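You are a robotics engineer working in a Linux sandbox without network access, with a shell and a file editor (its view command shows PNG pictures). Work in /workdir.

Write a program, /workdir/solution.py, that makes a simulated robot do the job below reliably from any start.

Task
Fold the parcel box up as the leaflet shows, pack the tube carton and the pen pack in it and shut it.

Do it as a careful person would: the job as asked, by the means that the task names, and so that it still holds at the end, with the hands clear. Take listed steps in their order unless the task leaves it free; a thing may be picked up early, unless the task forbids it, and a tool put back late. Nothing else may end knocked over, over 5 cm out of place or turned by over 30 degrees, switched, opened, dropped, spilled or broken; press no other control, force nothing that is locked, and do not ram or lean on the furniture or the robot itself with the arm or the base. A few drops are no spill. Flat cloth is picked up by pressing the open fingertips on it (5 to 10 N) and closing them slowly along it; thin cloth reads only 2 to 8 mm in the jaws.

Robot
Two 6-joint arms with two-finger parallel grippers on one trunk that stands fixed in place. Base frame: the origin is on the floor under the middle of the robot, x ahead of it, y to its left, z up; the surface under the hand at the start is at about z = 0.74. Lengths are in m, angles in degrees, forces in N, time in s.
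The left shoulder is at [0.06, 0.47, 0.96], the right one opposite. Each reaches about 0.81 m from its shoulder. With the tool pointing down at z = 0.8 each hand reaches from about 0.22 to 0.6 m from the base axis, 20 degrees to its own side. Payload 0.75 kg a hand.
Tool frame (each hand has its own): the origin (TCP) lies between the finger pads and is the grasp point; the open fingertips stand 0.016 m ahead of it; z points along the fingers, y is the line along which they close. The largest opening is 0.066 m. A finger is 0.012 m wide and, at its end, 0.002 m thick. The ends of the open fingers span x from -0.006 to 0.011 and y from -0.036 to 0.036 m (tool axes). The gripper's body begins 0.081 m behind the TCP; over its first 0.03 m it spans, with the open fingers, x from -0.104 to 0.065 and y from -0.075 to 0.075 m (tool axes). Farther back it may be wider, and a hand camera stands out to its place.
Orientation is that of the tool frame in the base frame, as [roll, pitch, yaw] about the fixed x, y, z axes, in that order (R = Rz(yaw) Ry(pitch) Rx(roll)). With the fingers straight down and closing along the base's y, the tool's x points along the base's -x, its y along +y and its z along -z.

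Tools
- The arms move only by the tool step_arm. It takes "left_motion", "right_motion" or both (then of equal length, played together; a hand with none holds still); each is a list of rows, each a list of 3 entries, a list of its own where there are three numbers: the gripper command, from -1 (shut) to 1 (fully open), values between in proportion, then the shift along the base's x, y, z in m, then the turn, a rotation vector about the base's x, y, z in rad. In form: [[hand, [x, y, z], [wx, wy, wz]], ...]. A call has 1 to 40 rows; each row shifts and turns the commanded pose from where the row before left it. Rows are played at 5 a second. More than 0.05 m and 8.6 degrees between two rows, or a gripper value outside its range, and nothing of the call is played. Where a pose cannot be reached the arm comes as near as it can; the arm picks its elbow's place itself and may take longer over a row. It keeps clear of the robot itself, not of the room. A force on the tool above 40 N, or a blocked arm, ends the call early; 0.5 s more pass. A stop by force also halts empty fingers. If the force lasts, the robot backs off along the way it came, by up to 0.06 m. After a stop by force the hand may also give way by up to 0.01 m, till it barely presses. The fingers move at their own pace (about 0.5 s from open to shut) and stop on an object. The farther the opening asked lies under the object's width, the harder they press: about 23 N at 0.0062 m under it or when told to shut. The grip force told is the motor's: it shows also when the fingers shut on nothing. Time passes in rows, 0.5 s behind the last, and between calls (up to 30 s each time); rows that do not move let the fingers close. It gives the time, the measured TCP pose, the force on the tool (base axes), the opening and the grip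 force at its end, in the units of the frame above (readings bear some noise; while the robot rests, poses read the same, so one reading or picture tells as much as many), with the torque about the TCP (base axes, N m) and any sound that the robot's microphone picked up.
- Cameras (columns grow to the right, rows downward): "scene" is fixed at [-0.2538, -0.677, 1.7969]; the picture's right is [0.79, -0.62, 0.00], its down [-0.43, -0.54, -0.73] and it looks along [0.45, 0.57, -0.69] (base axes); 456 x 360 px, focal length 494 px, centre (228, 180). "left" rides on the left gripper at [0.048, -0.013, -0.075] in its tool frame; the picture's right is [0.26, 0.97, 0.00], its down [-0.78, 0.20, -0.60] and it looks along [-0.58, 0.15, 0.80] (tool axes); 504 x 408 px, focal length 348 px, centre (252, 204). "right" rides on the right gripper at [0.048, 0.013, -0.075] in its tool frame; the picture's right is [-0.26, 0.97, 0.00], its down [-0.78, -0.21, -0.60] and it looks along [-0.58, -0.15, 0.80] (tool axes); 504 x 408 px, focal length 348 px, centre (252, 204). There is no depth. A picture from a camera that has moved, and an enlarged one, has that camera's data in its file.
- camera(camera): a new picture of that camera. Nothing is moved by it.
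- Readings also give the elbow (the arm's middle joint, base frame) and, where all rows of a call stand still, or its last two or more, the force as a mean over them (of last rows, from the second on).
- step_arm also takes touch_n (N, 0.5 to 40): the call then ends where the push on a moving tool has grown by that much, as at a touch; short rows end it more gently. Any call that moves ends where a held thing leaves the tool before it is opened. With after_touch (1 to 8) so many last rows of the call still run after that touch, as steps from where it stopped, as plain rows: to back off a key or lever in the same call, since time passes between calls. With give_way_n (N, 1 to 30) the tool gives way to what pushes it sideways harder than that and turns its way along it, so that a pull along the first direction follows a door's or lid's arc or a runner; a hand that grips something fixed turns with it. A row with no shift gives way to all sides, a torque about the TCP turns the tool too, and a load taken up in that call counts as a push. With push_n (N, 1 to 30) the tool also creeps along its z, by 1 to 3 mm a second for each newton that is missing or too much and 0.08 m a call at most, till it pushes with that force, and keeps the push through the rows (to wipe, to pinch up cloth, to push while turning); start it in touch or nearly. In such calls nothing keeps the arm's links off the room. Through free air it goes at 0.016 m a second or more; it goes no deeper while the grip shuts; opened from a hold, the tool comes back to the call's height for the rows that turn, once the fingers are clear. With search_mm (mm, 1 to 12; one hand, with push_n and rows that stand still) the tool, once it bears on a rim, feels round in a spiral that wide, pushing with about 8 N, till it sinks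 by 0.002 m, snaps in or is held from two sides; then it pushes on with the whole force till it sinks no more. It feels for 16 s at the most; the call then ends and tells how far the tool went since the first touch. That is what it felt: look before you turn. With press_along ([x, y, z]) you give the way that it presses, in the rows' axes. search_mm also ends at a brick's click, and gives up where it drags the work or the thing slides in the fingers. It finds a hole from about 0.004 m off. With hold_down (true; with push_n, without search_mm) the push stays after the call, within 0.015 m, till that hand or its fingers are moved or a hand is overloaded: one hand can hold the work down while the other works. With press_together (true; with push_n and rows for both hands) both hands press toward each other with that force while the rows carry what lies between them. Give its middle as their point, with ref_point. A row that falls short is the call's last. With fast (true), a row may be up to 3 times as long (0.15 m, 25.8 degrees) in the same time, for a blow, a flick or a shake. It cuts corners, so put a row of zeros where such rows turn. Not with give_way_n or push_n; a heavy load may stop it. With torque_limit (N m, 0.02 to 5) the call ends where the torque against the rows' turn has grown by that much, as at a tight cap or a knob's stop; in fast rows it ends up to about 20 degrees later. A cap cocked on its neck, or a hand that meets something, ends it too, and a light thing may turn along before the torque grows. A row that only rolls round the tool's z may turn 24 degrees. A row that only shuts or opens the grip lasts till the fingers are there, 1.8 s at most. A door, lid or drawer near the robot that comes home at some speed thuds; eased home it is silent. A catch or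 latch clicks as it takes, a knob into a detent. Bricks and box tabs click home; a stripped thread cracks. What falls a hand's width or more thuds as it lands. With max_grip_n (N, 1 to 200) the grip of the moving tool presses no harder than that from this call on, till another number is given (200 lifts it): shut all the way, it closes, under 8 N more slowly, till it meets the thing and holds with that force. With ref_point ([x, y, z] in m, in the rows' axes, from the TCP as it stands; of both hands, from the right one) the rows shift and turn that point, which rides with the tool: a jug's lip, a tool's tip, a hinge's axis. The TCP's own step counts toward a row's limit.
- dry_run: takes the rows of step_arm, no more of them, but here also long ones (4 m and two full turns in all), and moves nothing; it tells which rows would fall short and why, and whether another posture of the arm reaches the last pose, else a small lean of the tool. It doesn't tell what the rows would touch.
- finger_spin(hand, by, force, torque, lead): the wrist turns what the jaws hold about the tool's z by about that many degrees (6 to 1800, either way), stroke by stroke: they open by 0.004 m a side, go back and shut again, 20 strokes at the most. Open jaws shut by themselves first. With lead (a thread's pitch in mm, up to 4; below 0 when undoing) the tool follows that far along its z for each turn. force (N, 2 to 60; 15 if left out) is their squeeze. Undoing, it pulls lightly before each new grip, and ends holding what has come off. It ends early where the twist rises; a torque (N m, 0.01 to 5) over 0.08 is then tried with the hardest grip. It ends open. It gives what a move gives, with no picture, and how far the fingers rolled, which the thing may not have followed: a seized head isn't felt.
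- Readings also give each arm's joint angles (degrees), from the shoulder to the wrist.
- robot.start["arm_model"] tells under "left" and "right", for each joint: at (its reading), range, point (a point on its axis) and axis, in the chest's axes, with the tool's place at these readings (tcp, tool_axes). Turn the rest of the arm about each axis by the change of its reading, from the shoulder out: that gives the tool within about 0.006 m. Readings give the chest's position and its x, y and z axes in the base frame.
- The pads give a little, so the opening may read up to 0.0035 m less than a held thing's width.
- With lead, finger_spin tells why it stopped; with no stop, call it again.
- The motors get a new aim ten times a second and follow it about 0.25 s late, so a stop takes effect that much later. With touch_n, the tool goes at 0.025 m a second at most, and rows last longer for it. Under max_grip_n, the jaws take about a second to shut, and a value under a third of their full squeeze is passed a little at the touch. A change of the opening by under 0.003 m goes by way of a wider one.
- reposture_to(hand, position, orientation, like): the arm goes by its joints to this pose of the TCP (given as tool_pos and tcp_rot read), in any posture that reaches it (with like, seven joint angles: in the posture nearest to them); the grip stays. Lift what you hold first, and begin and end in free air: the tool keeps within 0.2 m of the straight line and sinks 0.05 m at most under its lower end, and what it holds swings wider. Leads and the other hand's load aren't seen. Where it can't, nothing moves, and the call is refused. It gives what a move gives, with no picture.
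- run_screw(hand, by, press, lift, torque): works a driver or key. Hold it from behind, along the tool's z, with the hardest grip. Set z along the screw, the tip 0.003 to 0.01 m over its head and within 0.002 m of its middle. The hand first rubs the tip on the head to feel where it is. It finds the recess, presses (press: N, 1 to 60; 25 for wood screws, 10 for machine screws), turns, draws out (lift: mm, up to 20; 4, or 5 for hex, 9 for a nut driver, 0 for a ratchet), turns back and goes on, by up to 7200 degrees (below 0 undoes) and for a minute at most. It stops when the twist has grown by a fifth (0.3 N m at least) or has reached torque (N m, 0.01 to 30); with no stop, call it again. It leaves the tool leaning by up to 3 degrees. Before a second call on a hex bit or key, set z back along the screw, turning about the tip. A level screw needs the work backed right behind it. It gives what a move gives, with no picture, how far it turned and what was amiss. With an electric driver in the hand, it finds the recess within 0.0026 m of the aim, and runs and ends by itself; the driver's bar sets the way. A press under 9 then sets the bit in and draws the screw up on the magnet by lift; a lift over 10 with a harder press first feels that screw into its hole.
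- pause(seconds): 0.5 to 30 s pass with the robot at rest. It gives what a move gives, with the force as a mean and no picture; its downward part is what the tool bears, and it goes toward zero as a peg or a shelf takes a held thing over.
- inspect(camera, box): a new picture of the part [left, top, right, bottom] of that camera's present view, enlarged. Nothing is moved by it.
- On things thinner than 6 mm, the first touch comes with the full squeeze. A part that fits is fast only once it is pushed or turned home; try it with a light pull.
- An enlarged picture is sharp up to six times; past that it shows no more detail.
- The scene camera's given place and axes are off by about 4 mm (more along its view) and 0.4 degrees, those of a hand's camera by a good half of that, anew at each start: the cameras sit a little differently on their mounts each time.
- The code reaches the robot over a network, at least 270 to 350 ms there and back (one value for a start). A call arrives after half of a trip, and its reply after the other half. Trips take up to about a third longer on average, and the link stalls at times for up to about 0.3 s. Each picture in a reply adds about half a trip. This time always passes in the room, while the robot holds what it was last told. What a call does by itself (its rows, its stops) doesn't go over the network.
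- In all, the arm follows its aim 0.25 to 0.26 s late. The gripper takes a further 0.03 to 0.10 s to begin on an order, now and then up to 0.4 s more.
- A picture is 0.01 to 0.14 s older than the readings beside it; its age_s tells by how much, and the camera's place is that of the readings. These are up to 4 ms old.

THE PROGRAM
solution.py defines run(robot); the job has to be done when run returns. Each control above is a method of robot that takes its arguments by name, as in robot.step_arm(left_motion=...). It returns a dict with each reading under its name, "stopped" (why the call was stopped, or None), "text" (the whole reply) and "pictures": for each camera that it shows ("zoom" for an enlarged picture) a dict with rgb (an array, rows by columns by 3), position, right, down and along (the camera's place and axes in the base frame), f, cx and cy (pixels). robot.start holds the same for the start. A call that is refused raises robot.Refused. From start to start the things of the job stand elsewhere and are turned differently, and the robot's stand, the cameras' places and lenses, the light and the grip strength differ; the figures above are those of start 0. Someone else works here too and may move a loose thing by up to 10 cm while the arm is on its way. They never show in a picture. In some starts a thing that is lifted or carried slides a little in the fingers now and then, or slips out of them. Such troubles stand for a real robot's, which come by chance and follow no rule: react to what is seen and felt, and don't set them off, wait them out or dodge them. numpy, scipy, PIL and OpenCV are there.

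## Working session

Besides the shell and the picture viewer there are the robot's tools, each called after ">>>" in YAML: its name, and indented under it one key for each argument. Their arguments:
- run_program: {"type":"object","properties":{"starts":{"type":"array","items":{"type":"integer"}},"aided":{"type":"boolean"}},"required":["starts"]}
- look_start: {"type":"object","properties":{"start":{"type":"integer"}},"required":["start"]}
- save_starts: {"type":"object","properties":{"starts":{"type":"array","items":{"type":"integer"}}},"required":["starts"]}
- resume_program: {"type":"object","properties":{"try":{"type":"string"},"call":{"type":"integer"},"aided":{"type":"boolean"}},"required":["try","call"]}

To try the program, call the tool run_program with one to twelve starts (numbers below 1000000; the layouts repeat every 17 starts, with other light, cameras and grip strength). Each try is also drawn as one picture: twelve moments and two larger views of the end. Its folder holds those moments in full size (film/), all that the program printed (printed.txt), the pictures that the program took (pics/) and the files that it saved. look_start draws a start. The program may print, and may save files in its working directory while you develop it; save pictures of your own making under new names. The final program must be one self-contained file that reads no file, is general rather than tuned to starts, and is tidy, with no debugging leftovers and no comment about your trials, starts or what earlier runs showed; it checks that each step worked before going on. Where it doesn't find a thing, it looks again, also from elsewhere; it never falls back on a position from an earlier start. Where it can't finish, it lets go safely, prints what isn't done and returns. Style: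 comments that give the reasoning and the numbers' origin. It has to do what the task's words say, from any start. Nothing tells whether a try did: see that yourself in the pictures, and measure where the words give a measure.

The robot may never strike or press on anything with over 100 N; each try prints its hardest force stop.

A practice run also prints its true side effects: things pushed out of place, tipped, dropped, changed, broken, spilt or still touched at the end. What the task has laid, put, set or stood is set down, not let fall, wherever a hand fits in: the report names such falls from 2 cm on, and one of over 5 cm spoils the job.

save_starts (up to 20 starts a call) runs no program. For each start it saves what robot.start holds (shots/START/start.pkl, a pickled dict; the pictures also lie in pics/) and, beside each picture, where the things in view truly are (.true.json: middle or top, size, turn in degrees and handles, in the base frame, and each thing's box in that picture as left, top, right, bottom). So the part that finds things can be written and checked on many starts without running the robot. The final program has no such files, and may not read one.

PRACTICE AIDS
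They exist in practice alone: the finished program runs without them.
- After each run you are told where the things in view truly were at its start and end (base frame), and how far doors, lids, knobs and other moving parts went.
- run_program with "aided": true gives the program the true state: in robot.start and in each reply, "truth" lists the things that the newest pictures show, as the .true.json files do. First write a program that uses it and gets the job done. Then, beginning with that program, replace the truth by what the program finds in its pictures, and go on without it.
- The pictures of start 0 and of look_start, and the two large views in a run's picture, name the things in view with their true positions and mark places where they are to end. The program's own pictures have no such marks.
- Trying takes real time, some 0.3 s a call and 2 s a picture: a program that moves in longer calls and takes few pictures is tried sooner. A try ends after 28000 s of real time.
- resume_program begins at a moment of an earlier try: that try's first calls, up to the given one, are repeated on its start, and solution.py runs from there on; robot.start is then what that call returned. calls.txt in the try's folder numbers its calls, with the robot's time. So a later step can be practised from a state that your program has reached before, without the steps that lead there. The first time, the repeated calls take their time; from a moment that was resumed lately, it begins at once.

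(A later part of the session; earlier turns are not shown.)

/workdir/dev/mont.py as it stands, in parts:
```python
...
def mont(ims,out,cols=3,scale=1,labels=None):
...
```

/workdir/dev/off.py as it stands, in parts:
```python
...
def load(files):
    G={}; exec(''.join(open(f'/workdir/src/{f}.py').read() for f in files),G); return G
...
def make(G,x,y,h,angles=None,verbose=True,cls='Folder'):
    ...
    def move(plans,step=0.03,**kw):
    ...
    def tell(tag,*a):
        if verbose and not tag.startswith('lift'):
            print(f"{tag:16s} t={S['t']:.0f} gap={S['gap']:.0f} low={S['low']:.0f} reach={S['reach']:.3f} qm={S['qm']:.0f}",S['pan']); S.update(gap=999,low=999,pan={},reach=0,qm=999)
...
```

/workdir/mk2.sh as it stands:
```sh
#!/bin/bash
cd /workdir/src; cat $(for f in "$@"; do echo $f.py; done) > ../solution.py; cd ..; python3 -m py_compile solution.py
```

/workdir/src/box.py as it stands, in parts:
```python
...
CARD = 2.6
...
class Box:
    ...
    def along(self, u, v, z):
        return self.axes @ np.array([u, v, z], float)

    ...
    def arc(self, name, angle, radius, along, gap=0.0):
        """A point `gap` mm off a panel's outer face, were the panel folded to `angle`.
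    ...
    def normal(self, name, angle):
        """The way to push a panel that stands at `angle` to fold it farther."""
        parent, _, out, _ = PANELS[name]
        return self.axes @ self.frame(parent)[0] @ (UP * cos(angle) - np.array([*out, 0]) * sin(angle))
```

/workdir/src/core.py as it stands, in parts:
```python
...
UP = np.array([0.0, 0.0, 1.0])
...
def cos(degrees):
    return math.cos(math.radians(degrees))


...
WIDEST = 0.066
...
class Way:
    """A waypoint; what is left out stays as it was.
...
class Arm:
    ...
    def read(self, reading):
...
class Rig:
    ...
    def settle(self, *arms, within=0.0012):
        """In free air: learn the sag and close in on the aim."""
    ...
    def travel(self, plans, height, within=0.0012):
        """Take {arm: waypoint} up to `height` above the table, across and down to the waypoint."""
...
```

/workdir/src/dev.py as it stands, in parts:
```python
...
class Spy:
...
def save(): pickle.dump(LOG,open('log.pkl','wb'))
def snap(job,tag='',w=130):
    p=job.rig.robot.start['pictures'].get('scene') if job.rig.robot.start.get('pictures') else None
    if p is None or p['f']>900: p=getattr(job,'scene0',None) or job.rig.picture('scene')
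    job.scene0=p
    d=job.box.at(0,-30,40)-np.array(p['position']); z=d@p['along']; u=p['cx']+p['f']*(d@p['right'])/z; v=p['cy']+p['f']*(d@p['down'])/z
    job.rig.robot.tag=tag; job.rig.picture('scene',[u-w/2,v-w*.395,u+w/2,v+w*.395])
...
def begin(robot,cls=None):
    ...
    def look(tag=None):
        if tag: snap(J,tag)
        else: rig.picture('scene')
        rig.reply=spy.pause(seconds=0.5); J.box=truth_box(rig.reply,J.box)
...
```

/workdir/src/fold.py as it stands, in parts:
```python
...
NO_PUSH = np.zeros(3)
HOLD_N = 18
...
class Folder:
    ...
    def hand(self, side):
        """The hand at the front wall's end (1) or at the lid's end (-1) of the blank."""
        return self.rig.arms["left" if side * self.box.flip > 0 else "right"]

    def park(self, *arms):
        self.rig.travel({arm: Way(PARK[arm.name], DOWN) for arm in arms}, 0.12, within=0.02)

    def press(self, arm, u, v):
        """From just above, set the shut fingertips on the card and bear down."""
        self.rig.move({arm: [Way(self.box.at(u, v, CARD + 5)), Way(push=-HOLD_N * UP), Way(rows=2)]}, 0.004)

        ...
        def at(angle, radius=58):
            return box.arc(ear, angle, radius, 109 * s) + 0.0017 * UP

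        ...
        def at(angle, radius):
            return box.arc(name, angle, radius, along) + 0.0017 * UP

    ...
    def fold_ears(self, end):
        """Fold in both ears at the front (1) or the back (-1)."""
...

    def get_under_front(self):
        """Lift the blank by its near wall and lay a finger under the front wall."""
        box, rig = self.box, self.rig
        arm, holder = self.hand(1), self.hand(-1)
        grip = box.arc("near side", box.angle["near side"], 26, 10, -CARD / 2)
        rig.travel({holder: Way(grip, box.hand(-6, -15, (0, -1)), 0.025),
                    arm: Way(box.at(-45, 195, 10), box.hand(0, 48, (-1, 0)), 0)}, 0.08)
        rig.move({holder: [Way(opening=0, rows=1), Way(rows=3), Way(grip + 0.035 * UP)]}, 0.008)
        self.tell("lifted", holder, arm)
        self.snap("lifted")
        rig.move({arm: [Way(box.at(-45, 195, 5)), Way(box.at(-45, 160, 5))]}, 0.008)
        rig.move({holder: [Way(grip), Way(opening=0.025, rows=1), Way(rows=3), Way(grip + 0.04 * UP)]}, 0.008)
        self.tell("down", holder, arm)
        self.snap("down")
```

```bash
cd /workdir && python3 - <<'E'
s=open('/workdir/src/fold.py').read()
a=s.index("    def get_under_front")
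s=s[:a]+'''    def bend_front(self):
        """Lift the blank by its near wall, lay a finger under the front wall and give that a bend."""
        box, rig = self.box, self.rig
        arm, holder = self.hand(1), self.hand(-1)
        out = box.along(0, 1, 0)
        grip = box.arc("near side", box.angle["near side"], 26, 10, -CARD / 2)
        rig.travel({holder: Way(grip, box.hand(-6, -15, (0, -1)), 0.025),
                    arm: Way(box.at(-45, 195, 10), box.hand(0, 54, (-1, 0)), WIDEST, finger=out)}, 0.08)
        rig.move({holder: [Way(opening=0, rows=1), Way(rows=3), Way(grip + 0.035 * UP)]}, 0.008)
        self.tell("lifted", holder, arm)
        self.snap("lifted")
        rig.move({arm: [Way(box.at(-45, 195, 4), finger=out), Way(box.at(-45, 158, 4), finger=out)]}, 0.008)
        rig.move({holder: [Way(grip + 0.008 * UP), Way(opening=0.025, rows=1), Way(rows=3), Way(grip + 0.04 * UP)]}, 0.008)
        self.tell("down", holder, arm)
        self.snap("down")
        rig.travel({holder: Way(box.at(0, 0, 20), box.hand(0, -40, (-1, 0)), 0)}, 0.07)
        self.press(holder, 0, 0)
        self.tell("held", holder, arm)
        rig.move({arm: [Way(box.arc("front", angle, 78, -45), finger=out, push=4 * box.normal("front", angle))
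                        for angle in range(10, 61, 10)]}, 0.006)
        self.tell("bent", arm)
        box.angle["front"] = 22
        rig.move({arm: [Way(box.arc("front", 20, 78, -45), finger=out, push=NO_PUSH),
                        Way(box.arc("front", 12, 125, -45), finger=out)]}, 0.012)
        self.tell("bent", arm)

    def roll_front(self):
        """Raise the front wall and roll its top and the inner wall over the ears."""
        box, rig = self.box, self.rig
        arm, holder = self.hand(1), self.hand(-1)
        out = box.along(0, 1, 0)
        rig.move({arm: [Way(box.arc("front", 10, 120, 0), box.hand(0, 42, (-1, 0)), 0)]}, 0.015)
        rig.settle(arm)
        rig.move({arm: [Way(box.arc("front", angle, 82, 0, 3), push=4 * box.normal("front", angle))
                        for angle in np.linspace(8, 90, 8)]}, 0.008)
        self.tell("front up", arm)
        box.angle["front"] = 90

        def claw(roll, lean, opening):
            box.angle["top"] = min(0.85 * roll, 90)
            inner = roll - box.angle["top"]
            point = box.arc("inner", inner, 33, 0, np.interp(roll, [60, 120], [2, 0]))
            if opening is None:
                opening = ((box.at(0, 82.6, 0) - point) @ out) / cos(lean)
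            push = np.interp(roll, [90, 170], [1, 0]) * 9 * box.normal("inner", inner)
            push -= np.interp(roll, [90, 150], [0, 6]) * out
            return Way(point, box.hand(0, lean, (-1, 0)), opening, push, finger=-out)

        rig.move({arm: [claw(roll, 42 - roll / 3, 0) for roll in (15, 30, 45, 60, 75, 90)],
                  holder: Way(push=4 * out - HOLD_N * UP)}, 0.004)
        self.tell("roll 90", arm)
        self.snap("roll 90")
        rig.move({arm: [claw(90, 3, 0), claw(90, 3, 0.056), Way(rows=2), claw(90, 24, 0.056), claw(90, 24, None)]}, 0.004)
        self.tell("claw", arm)
        for roll, lean in ((105, 16), (120, 8), (135, 0), (150, -4), (165, -6), (180, -6)):
            rig.move({arm: claw(roll, lean, None)}, 0.003)
            self.tell(f"roll {roll}", arm)
        self.snap("roll 180")
        rig.move({arm: [Way(opening=0, rows=1), Way(rows=5)]})
        self.tell("pinched", arm)
        box.angle["inner"] = 90
        rig.move({arm: [Way(opening=0.03, push=NO_PUSH), Way(rows=2), Way(box.at(0, 78, 70))],
                  holder: Way(push=-HOLD_N * UP)}, 0.01)
        self.tell("let go", arm)
        self.snap("let go")


'''
open('/workdir/src/fold.py','w').write(s)
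E
cat > dev/t.py <<'E'
import sys;sys.path.insert(0,'dev')
from off import *
G=load(['core','box','fold'])
J=make(G,.361,.112,90,{'near side':80,'far side':80,'near front ear':85,'far front ear':85,'near back ear':85,'far back ear':85})
J.bend_front();J.roll_front()
E
python3 dev/t.py
cat > src/x1.py <<'E'
def run(robot):
    J=begin(robot); rig=J.rig
    try:
        J.look(); J.box.angle.update({'near side':74,'far side':79})
        J.fold_ears(1); J.fold_ears(-1); J.park(*J.rig.arms.values()); J.look('ears'); J.look(); J.tell('ears')
        J.bend_front(); J.look(); J.roll_front()
    finally: save()
E
./mk2.sh core box fold dev x1
```

```text
down             t=15 gap=89 low=21 reach=0.571 qm=11 {'R near side': (0, 0)}
held             t=24 gap=103 low=21 reach=0.570 qm=11 {}
bent             t=28 gap=84 low=25 reach=0.269 qm=36 {}
bent             t=31 gap=91 low=29 reach=0.267 qm=35 {'L inner': (0, 16)}
front up         t=38 gap=93 low=25 reach=0.328 qm=38 {'L inner': (0, 4)}
roll 90          t=43 gap=8 low=29 reach=0.538 qm=11 {'L inner': (0, 0)}
claw             t=46 gap=1 low=29 reach=0.431 qm=40 {'L inner': (0, 4), 'L front': (0, 0)}
roll 105         t=47 gap=21 low=29 reach=0.383 qm=43 {'L front': (0, 0), 'L inner': (0, 8)}
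roll 120         t=49 gap=3 low=29 reach=0.401 qm=40 {'L front': (0, 0), 'L inner': (0, 16), 'L top': (5, 20)}
roll 135         t=50 gap=1 low=29 reach=0.420 qm=38 {'L front': (0, 0), 'L top': (3, 20), 'L inner': (0, 20)}
roll 150         t=52 gap=1 low=29 reach=0.428 qm=36 {'L front': (0, 0), 'L top': (2, 24), 'L inner': (0, 28)}
roll 165         t=53 gap=1 low=29 reach=0.430 qm=35 {'L front': (0, 0), 'L top': (1, 28), 'L inner': (0, 32)}
roll 180         t=55 gap=0 low=29 reach=0.429 qm=35 {'L front': (0, 0), 'L top': (1, 32), 'L inner': (0, 36)}
pinched          t=57 gap=0 low=29 reach=0.427 qm=35 {'L front': (0, 4), 'L top': (0, 32), 'L inner': (0, 32)}
let go           t=60 gap=0 low=29 reach=0.538 qm=11 {'L front': (2, 8), 'L top': (3, 32), 'L inner': (3, 0)}
```

```bash
cd /workdir && python3 - <<'E'
s=open('/workdir/src/fold.py').read()
s=s.replace("holder: Way(box.at(0, 0, 20), box.hand(0, -40, (-1, 0)), 0)","holder: Way(box.at(-40, -15, 20), box.hand(0, -42, (-1, 0)), 0)").replace("self.press(holder, 0, 0)","self.press(holder, -40, -15)")
s=s.replace('box.arc("front", 10, 120, 0)','box.arc("front", 10, 120, 20)').replace('box.arc("front", angle, 82, 0, 3)','box.arc("front", angle, 82, 20, 3)').replace('box.arc("inner", inner, 33, 0,','box.arc("inner", inner, 33, 20,').replace("Way(box.at(0, 78, 70))","Way(box.at(20, 78, 70))")
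open('/workdir/src/fold.py','w').write(s)
E
python3 dev/t.py | cut -c1-60; ./mk2.sh core box fold dev x1
```

```text
down             t=15 gap=89 low=21 reach=0.571 qm=11 {'R ne
held             t=24 gap=106 low=21 reach=0.570 qm=15 {'R n
bent             t=28 gap=101 low=24 reach=0.269 qm=36 {'R n
bent             t=31 gap=108 low=24 reach=0.267 qm=35 {'R n
front up         t=38 gap=113 low=24 reach=0.346 qm=37 {'R n
roll 90          t=43 gap=23 low=24 reach=0.499 qm=17 {'R ne
claw             t=46 gap=5 low=24 reach=0.445 qm=37 {'L inn
roll 105         t=47 gap=37 low=24 reach=0.399 qm=41 {'L fr
roll 120         t=49 gap=20 low=24 reach=0.416 qm=38 {'L fr
roll 135         t=51 gap=10 low=24 reach=0.434 qm=36 {'L fr
roll 150         t=52 gap=5 low=24 reach=0.442 qm=34 {'L fro
roll 165         t=53 gap=5 low=24 reach=0.444 qm=33 {'L fro
roll 180         t=55 gap=6 low=24 reach=0.443 qm=33 {'L fro
pinched          t=57 gap=9 low=24 reach=0.441 qm=33 {'L fro
let go           t=60 gap=9 low=24 reach=0.499 qm=17 {'L fro
```

>>> resume_program:
  try: "030_start1"
  call: 93
  aided: true

```text
start 1: the program ran to its end; ended at 439 s after 72 calls; force stops 0; side effects: post box is still touched; picture: runs/032_start1/film.png
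truly, at the start (base frame, m): parcel box middle [0.424, 0.027, 0.741], turned 172.0 degrees; tube carton middle [0.349, 0.321, 0.749], turned -64.0 degrees; parcel box inside top [0.424, 0.025, 0.743], turned 172.0 degrees; pen pack middle [0.441, -0.358, 0.749], turned 44.0 degrees; parcel box right front ear middle [0.326, 0.148, 0.741], turned to -0.0 degrees (shut 90.0, open 0.0); parcel box inner wall middle [0.445, 0.181, 0.741], turned to 0.0 degrees (shut 90.0, open 0.0); parcel box wall top middle [0.442, 0.156, 0.741], turned to -0.0 degrees (shut 90.0, open 0.0); parcel box front wall middle [0.438, 0.13, 0.741], turned to -0.0 degrees (shut 90.0, open 0.0); parcel box right lid wing middle [0.294, -0.164, 0.741], turned to 0.0 degrees (shut 90.0, open 0.0); parcel box lid middle [0.398, -0.175, 0.741], turned to 0.0 degrees (shut 90.0, open 0.0); parcel box back wall middle [0.411, -0.077, 0.741], turned to -0.0 degrees (shut 90.0, open 0.0); parcel box left front ear middle [0.552, 0.117, 0.741], turned to -0.0 degrees (shut 90.0, open 0.0); parcel box lid flap middle [0.385, -0.269, 0.741], turned to 0.0 degrees (shut 90.0, open 0.0); parcel box left lid wing middle [0.501, -0.191, 0.741], turned to 0.0 degrees (shut 90.0, open 0.0); parcel box left side middle [0.538, 0.012, 0.741], turned to 0.0 degrees (shut 90.0, open 0.0); parcel box left back ear middle [0.524, -0.091, 0.741], turned to 0.0 degrees (shut 90.0, open 0.0)
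truly, at the end (base frame, m): parcel box middle [0.352, 0.098, 0.741], turned -178.0 degrees; tube carton middle [0.401, 0.518, 0.749], turned 1.0 degrees; pen pack middle [0.441, -0.358, 0.749], turned 44.0 degrees; parcel box left front ear middle [0.423, 0.184, 0.773], turned to 80.6 degrees (shut 90.0, open 0.0); parcel box right side middle [0.248, 0.094, 0.761], turned to 58.6 degrees (shut 90.0, open 0.0); parcel box front wall middle [0.348, 0.202, 0.742], turned to 0.3 degrees (shut 90.0, open 0.0); parcel box right back ear middle [0.273, 0.017, 0.774], turned to 91.0 degrees (shut 90.0, open 0.0); parcel box back wall middle [0.355, -0.006, 0.741], turned to 0.1 degrees (shut 90.0, open 0.0); parcel box wall top middle [0.347, 0.228, 0.742], turned to 1.2 degrees (shut 90.0, open 0.0); parcel box right front ear middle [0.27, 0.172, 0.776], turned to 92.0 degrees (shut 90.0, open 0.0); parcel box inner wall middle [0.346, 0.253, 0.743], turned to 1.3 degrees (shut 90.0, open 0.0); parcel box left side middle [0.452, 0.102, 0.762], turned to 66.1 degrees (shut 90.0, open 0.0); parcel box left back ear middle [0.432, 0.017, 0.772], turned to 76.3 degrees (shut 90.0, open 0.0); parcel box lid middle [0.359, -0.105, 0.742], turned to -0.1 degrees (shut 90.0, open 0.0); parcel box right lid wing middle [0.255, -0.112, 0.742], turned to 0.3 degrees (shut 90.0, open 0.0); parcel box left lid wing middle [0.463, -0.104, 0.742], turned to 0.0 degrees (shut 90.0, open 0.0)
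truly, parts that move: parcel box right front ear turns from 90 (shut) to 0 (open) degrees: -0 at the start, -14.8 to 159.6 on the way, 92 at the end; parcel box inner wall turns from 90 (shut) to 0 (open) degrees: 0 at the start, 0 to 1.3 on the way, 1.3 at the end; parcel box wall top turns from 90 (shut) to 0 (open) degrees: -0 at the start, -0 to 1.2 on the way, 1.2 at the end; parcel box front wall turns from 90 (shut) to 0 (open) degrees: -0 at the start, -0 to 0.3 on the way, 0.3 at the end; parcel box right lid wing turns from 90 (shut) to 0 (open) degrees: 0 at the start, 0 to 0.3 on the way, 0.3 at the end; parcel box lid turns from 90 (shut) to 0 (open) degrees: 0 at the start, -0.1 to 0 on the way, -0.1 at the end; parcel box back wall turns from 90 (shut) to 0 (open) degrees: -0 at the start, -0 to 0.2 on the way, 0.1 at the end; parcel box left front ear turns from 90 (shut) to 0 (open) degrees: -0 at the start, -22.8 to 140.8 on the way, 80.6 at the end
.1 96.8 29.8] F[-1.8 -0.2 -0.2] w0.1
25 near back ear FS=66 FFE=81 NS=66 NFE=92 @0.363,0.113,-270 r [-82.1 -53.5  24.9] F[-0.5 -2.8  0.5] w0.0
26 near back ear FS=66 FFE=81 NS=66 NFE=92 NBE=nan @0.363,0.113,-270 r [ -72.3 -102.8   22.2] F[ 1.6  2.6 -2.4] w0.0
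32 far back ear FS=66 FFE=81 FBE=133 NS=66 NFE=92 NBE=nan @0.363,0.113,-270 r [ 73.2 -55.9  30.6] F[-3.8 -4.4  1.2] w0.0
33 far back ear FS=66 FFE=81 FBE=77 NS=66 NFE=92 NBE=nan @0.363,0.113,-270 r [  69.6 -100.3   25. ] F[ 3.7  3.3 -2.3] w0.0
41 ears FS=nan FFE=81 FBE=nan NS=nan NFE=92 NBE=nan @0.364,0.112,-270
46 lifted FS=66 FFE=81 FBE=76 NS=58 NFE=92 NBE=91 @0.350,0.111,-268 r [-83.7  11.6  60.3] F[ 0.8  1.9 -1.7] w0.1 l [-24.7 177.2  37.8] F[-2.  -0.6  0.7] w66.0
49 down FS=66 FFE=81 FBE=76 NS=58 NFE=92 NBE=91 @0.351,0.097,-268 r [-83.   28.   66.9] F[ 1.   3.9 -1.9] w25.2 l [-23.7 156.6  29.7] F[-2.1  3.2  4.7] w65.8
53 held FS=66 FFE=81 FBE=76 NS=58 NFE=92 NBE=91 @0.351,0.097,-268 r [-23.9  -1.    5.9] F[-3.6 -7.  27.7] w0.0 l [-23.1 156.1  29.6] F[-0.3  2.5  4.4] w65.9
54 bent FS=66 FFE=81 FBE=76 NS=58 NFE=92 NBE=91 @0.351,0.097,-268 l [-26.5 113.6  97.9] F[-0.5 -0.1 -1.5] w65.7
55 bent FS=66 FFE=81 FBE=76 NS=59 NFE=92 NBE=91 @0.351,0.097,-268 l [-27.3 199.4  54.2] F[ 0.8 -0.9 -1.7] w65.7
59 front up FS=66 FFE=81 FBE=76 NS=59 NFE=92 NBE=91 @0.351,0.097,-268 l [16.3 79.8 81.4] F[-1.7  1.7  1. ] w0.0
60 roll 90 FS=66 FFE=81 FBE=76 NS=59 NFE=92 NBE=91 @0.351,0.097,-268 l [15.4 51.8 34.7] F[-2.4  3.   0.3] w0.0
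62 claw FS=66 FFE=81 FBE=76 NS=59 NFE=92 NBE=91 @0.351,0.097,-268 l [12.5 70.2 28.6] F[-2.5 -0.  -0.6] w44.3
63 roll 105 FS=66 FFE=81 FBE=76 NS=59 NFE=92 NBE=91 @0.351,0.098,-268 l [15.1 69.8 22.6] F[-1.5  2.2  0.8] w44.3
64 roll 120 FS=66 FFE=81 FBE=76 NS=59 NFE=92 NBE=91 @0.351,0.098,-268 l [15.2 69.1 19.6] F[-2.8  1.9  0.8] w37.3
65 roll 135 FS=66 FFE=81 FBE=76 NS=59 NFE=92 NBE=91 @0.351,0.098,-268 l [15.6 66.5 18.8] F[-1.5  2.7  0.6] w34.2
66 roll 150 FS=66 FFE=81 FBE=76 NS=59 NFE=92 NBE=91 @0.351,0.098,-268 l [17.2 66.4 17.8] F[-1.8  2.6  1.8] w25.1
67 roll 165 FS=66 FFE=81 FBE=76 NS=59 NFE=92 NBE=91 @0.351,0.098,-268 l [18.3 67.9 16.5] F[0.1 2.4 2. ] w20.2
68 roll 180 FS=66 FFE=81 FBE=76 NS=59 NFE=92 NBE=91 @0.351,0.098,-268 l [16.7 70.6 13.3] F[ 2.1 -1.7 -3.6] w8.5
70 pinched FS=66 FFE=81 FBE=76 NS=59 NFE=92 NBE=91 @0.351,0.098,-268 l [16.7 71.  13.5] F[ 3.2 -2.8 -3.8] w0.0
71 let go FS=66 FFE=81 FBE=76 NS=59 NFE=92 NBE=91 @0.352,0.098,-268 l [18.  81.3 64.7] F[-0.6  0.4 -1.8] w30.5
```

```bash
cd /workdir && head -5 runs/032*/printed.txt; python3 - <<'E'
import pickle,glob
L=pickle.load(open(glob.glob('runs/032*/log.pkl')[0],'rb'))
print([(i,e['tag']) for i,e in enumerate([e for e in L if 'pic' in e]) if e['call']=='inspect'])
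E
cat > dev/z.py <<'E'
import sys,pickle,glob
sys.path.insert(0,'/workdir/dev');from mont import mont
L=pickle.load(open(sorted(glob.glob(f'/workdir/runs/{int(sys.argv[1]):03d}_*'))[int(sys.argv[5]) if len(sys.argv)>5 else 0]+'/log.pkl','rb'))
L=[e for e in L if e['call']=='inspect']; L=eval('L'+(sys.argv[2] if len(sys.argv)>2 else ''))
mont([e['pic']['rgb'] for e in L],'/workdir/m.png',int(sys.argv[3]) if len(sys.argv)>3 else 3,float(sys.argv[4]) if len(sys.argv)>4 else .8,[e['tag'] for e in L])
E
python3 dev/z.py 32 "[:3]"
```

```text
9 near front ear FS=77 FFE=-21 NS=67 NFE=159 @0.363,0.114,-270 l [-77.5  46.6  24.8] F[-0.9  1.3  0. ] w0.1
10 near front ear FS=77 FFE=-21 NS=66 NFE=92 @0.363,0.114,-270 l [-75.   91.9  26.9] F[ 2.3 -1.  -2.8] w0.1
16 far front ear FS=66 FFE=141 NS=66 NFE=92 @0.363,0.115,-270 l [74.7 52.2 30.8] F[-2.4  1.3  1. ] w0.1
17 far front ear FS=66 FFE=81 NS=66 NFE=92 @0.363,0.115,-270 l [71.1 96.8 29.8] F[-1.8 -0.2 -0.2] w0.1
25 near back ear FS=66 FFE=81 NS=66 NFE=92 @0.363,0.113,-270 r [-82.1 -53.5  24.9] F[-0.5 -2.8  0.5] w0.0
[(2, 'ears'), (4, 'lifted'), (5, 'down'), (7, 'roll 90'), (8, 'roll 180'), (9, 'let go')]
```

View /workdir/m.png

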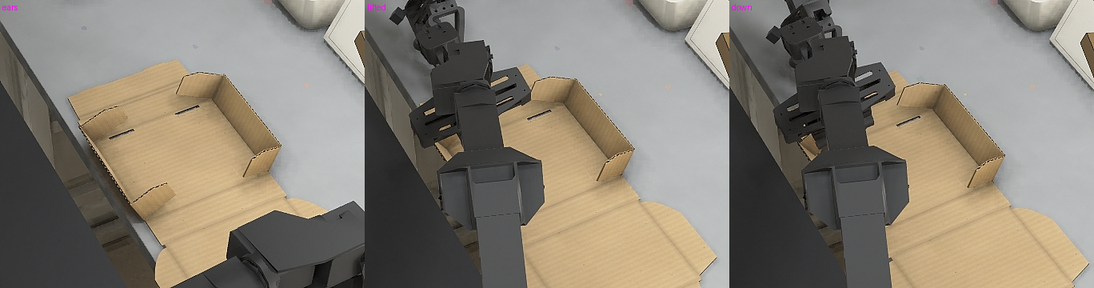

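```bash
cd /workdir && ls && wc -l src/*.py dev/*.py
```

```text
__pycache__
cal8.pkl
dev
m.png
m_scene.png
mk.sh
mk2.sh
pics
runs
shots
solution.py
src
start0
  109 src/box.py
  307 src/core.py
   63 src/dev.py
  242 src/fold.py
    7 src/x1.py
   21 dev/e1.py
   27 dev/e10.py
   37 dev/e11.py
   20 dev/e12.py
   13 dev/e2.py
   23 dev/e3.py
   26 dev/e4.py
   21 dev/e5.py
   17 dev/e6.py
   22 dev/e7.py
   25 dev/e8.py
   16 dev/e9.py
   26 dev/kin.py
   30 dev/kin2.py
   54 dev/lib0.py
   13 dev/lib1.py
   18 dev/mont.py
   74 dev/mot.py
   66 dev/off.py
   24 dev/rect.py
    5 dev/t.py
   14 dev/top.py
   58 dev/vis.py
   14 dev/x1.py
    5 dev/z.py
 1397 total
```

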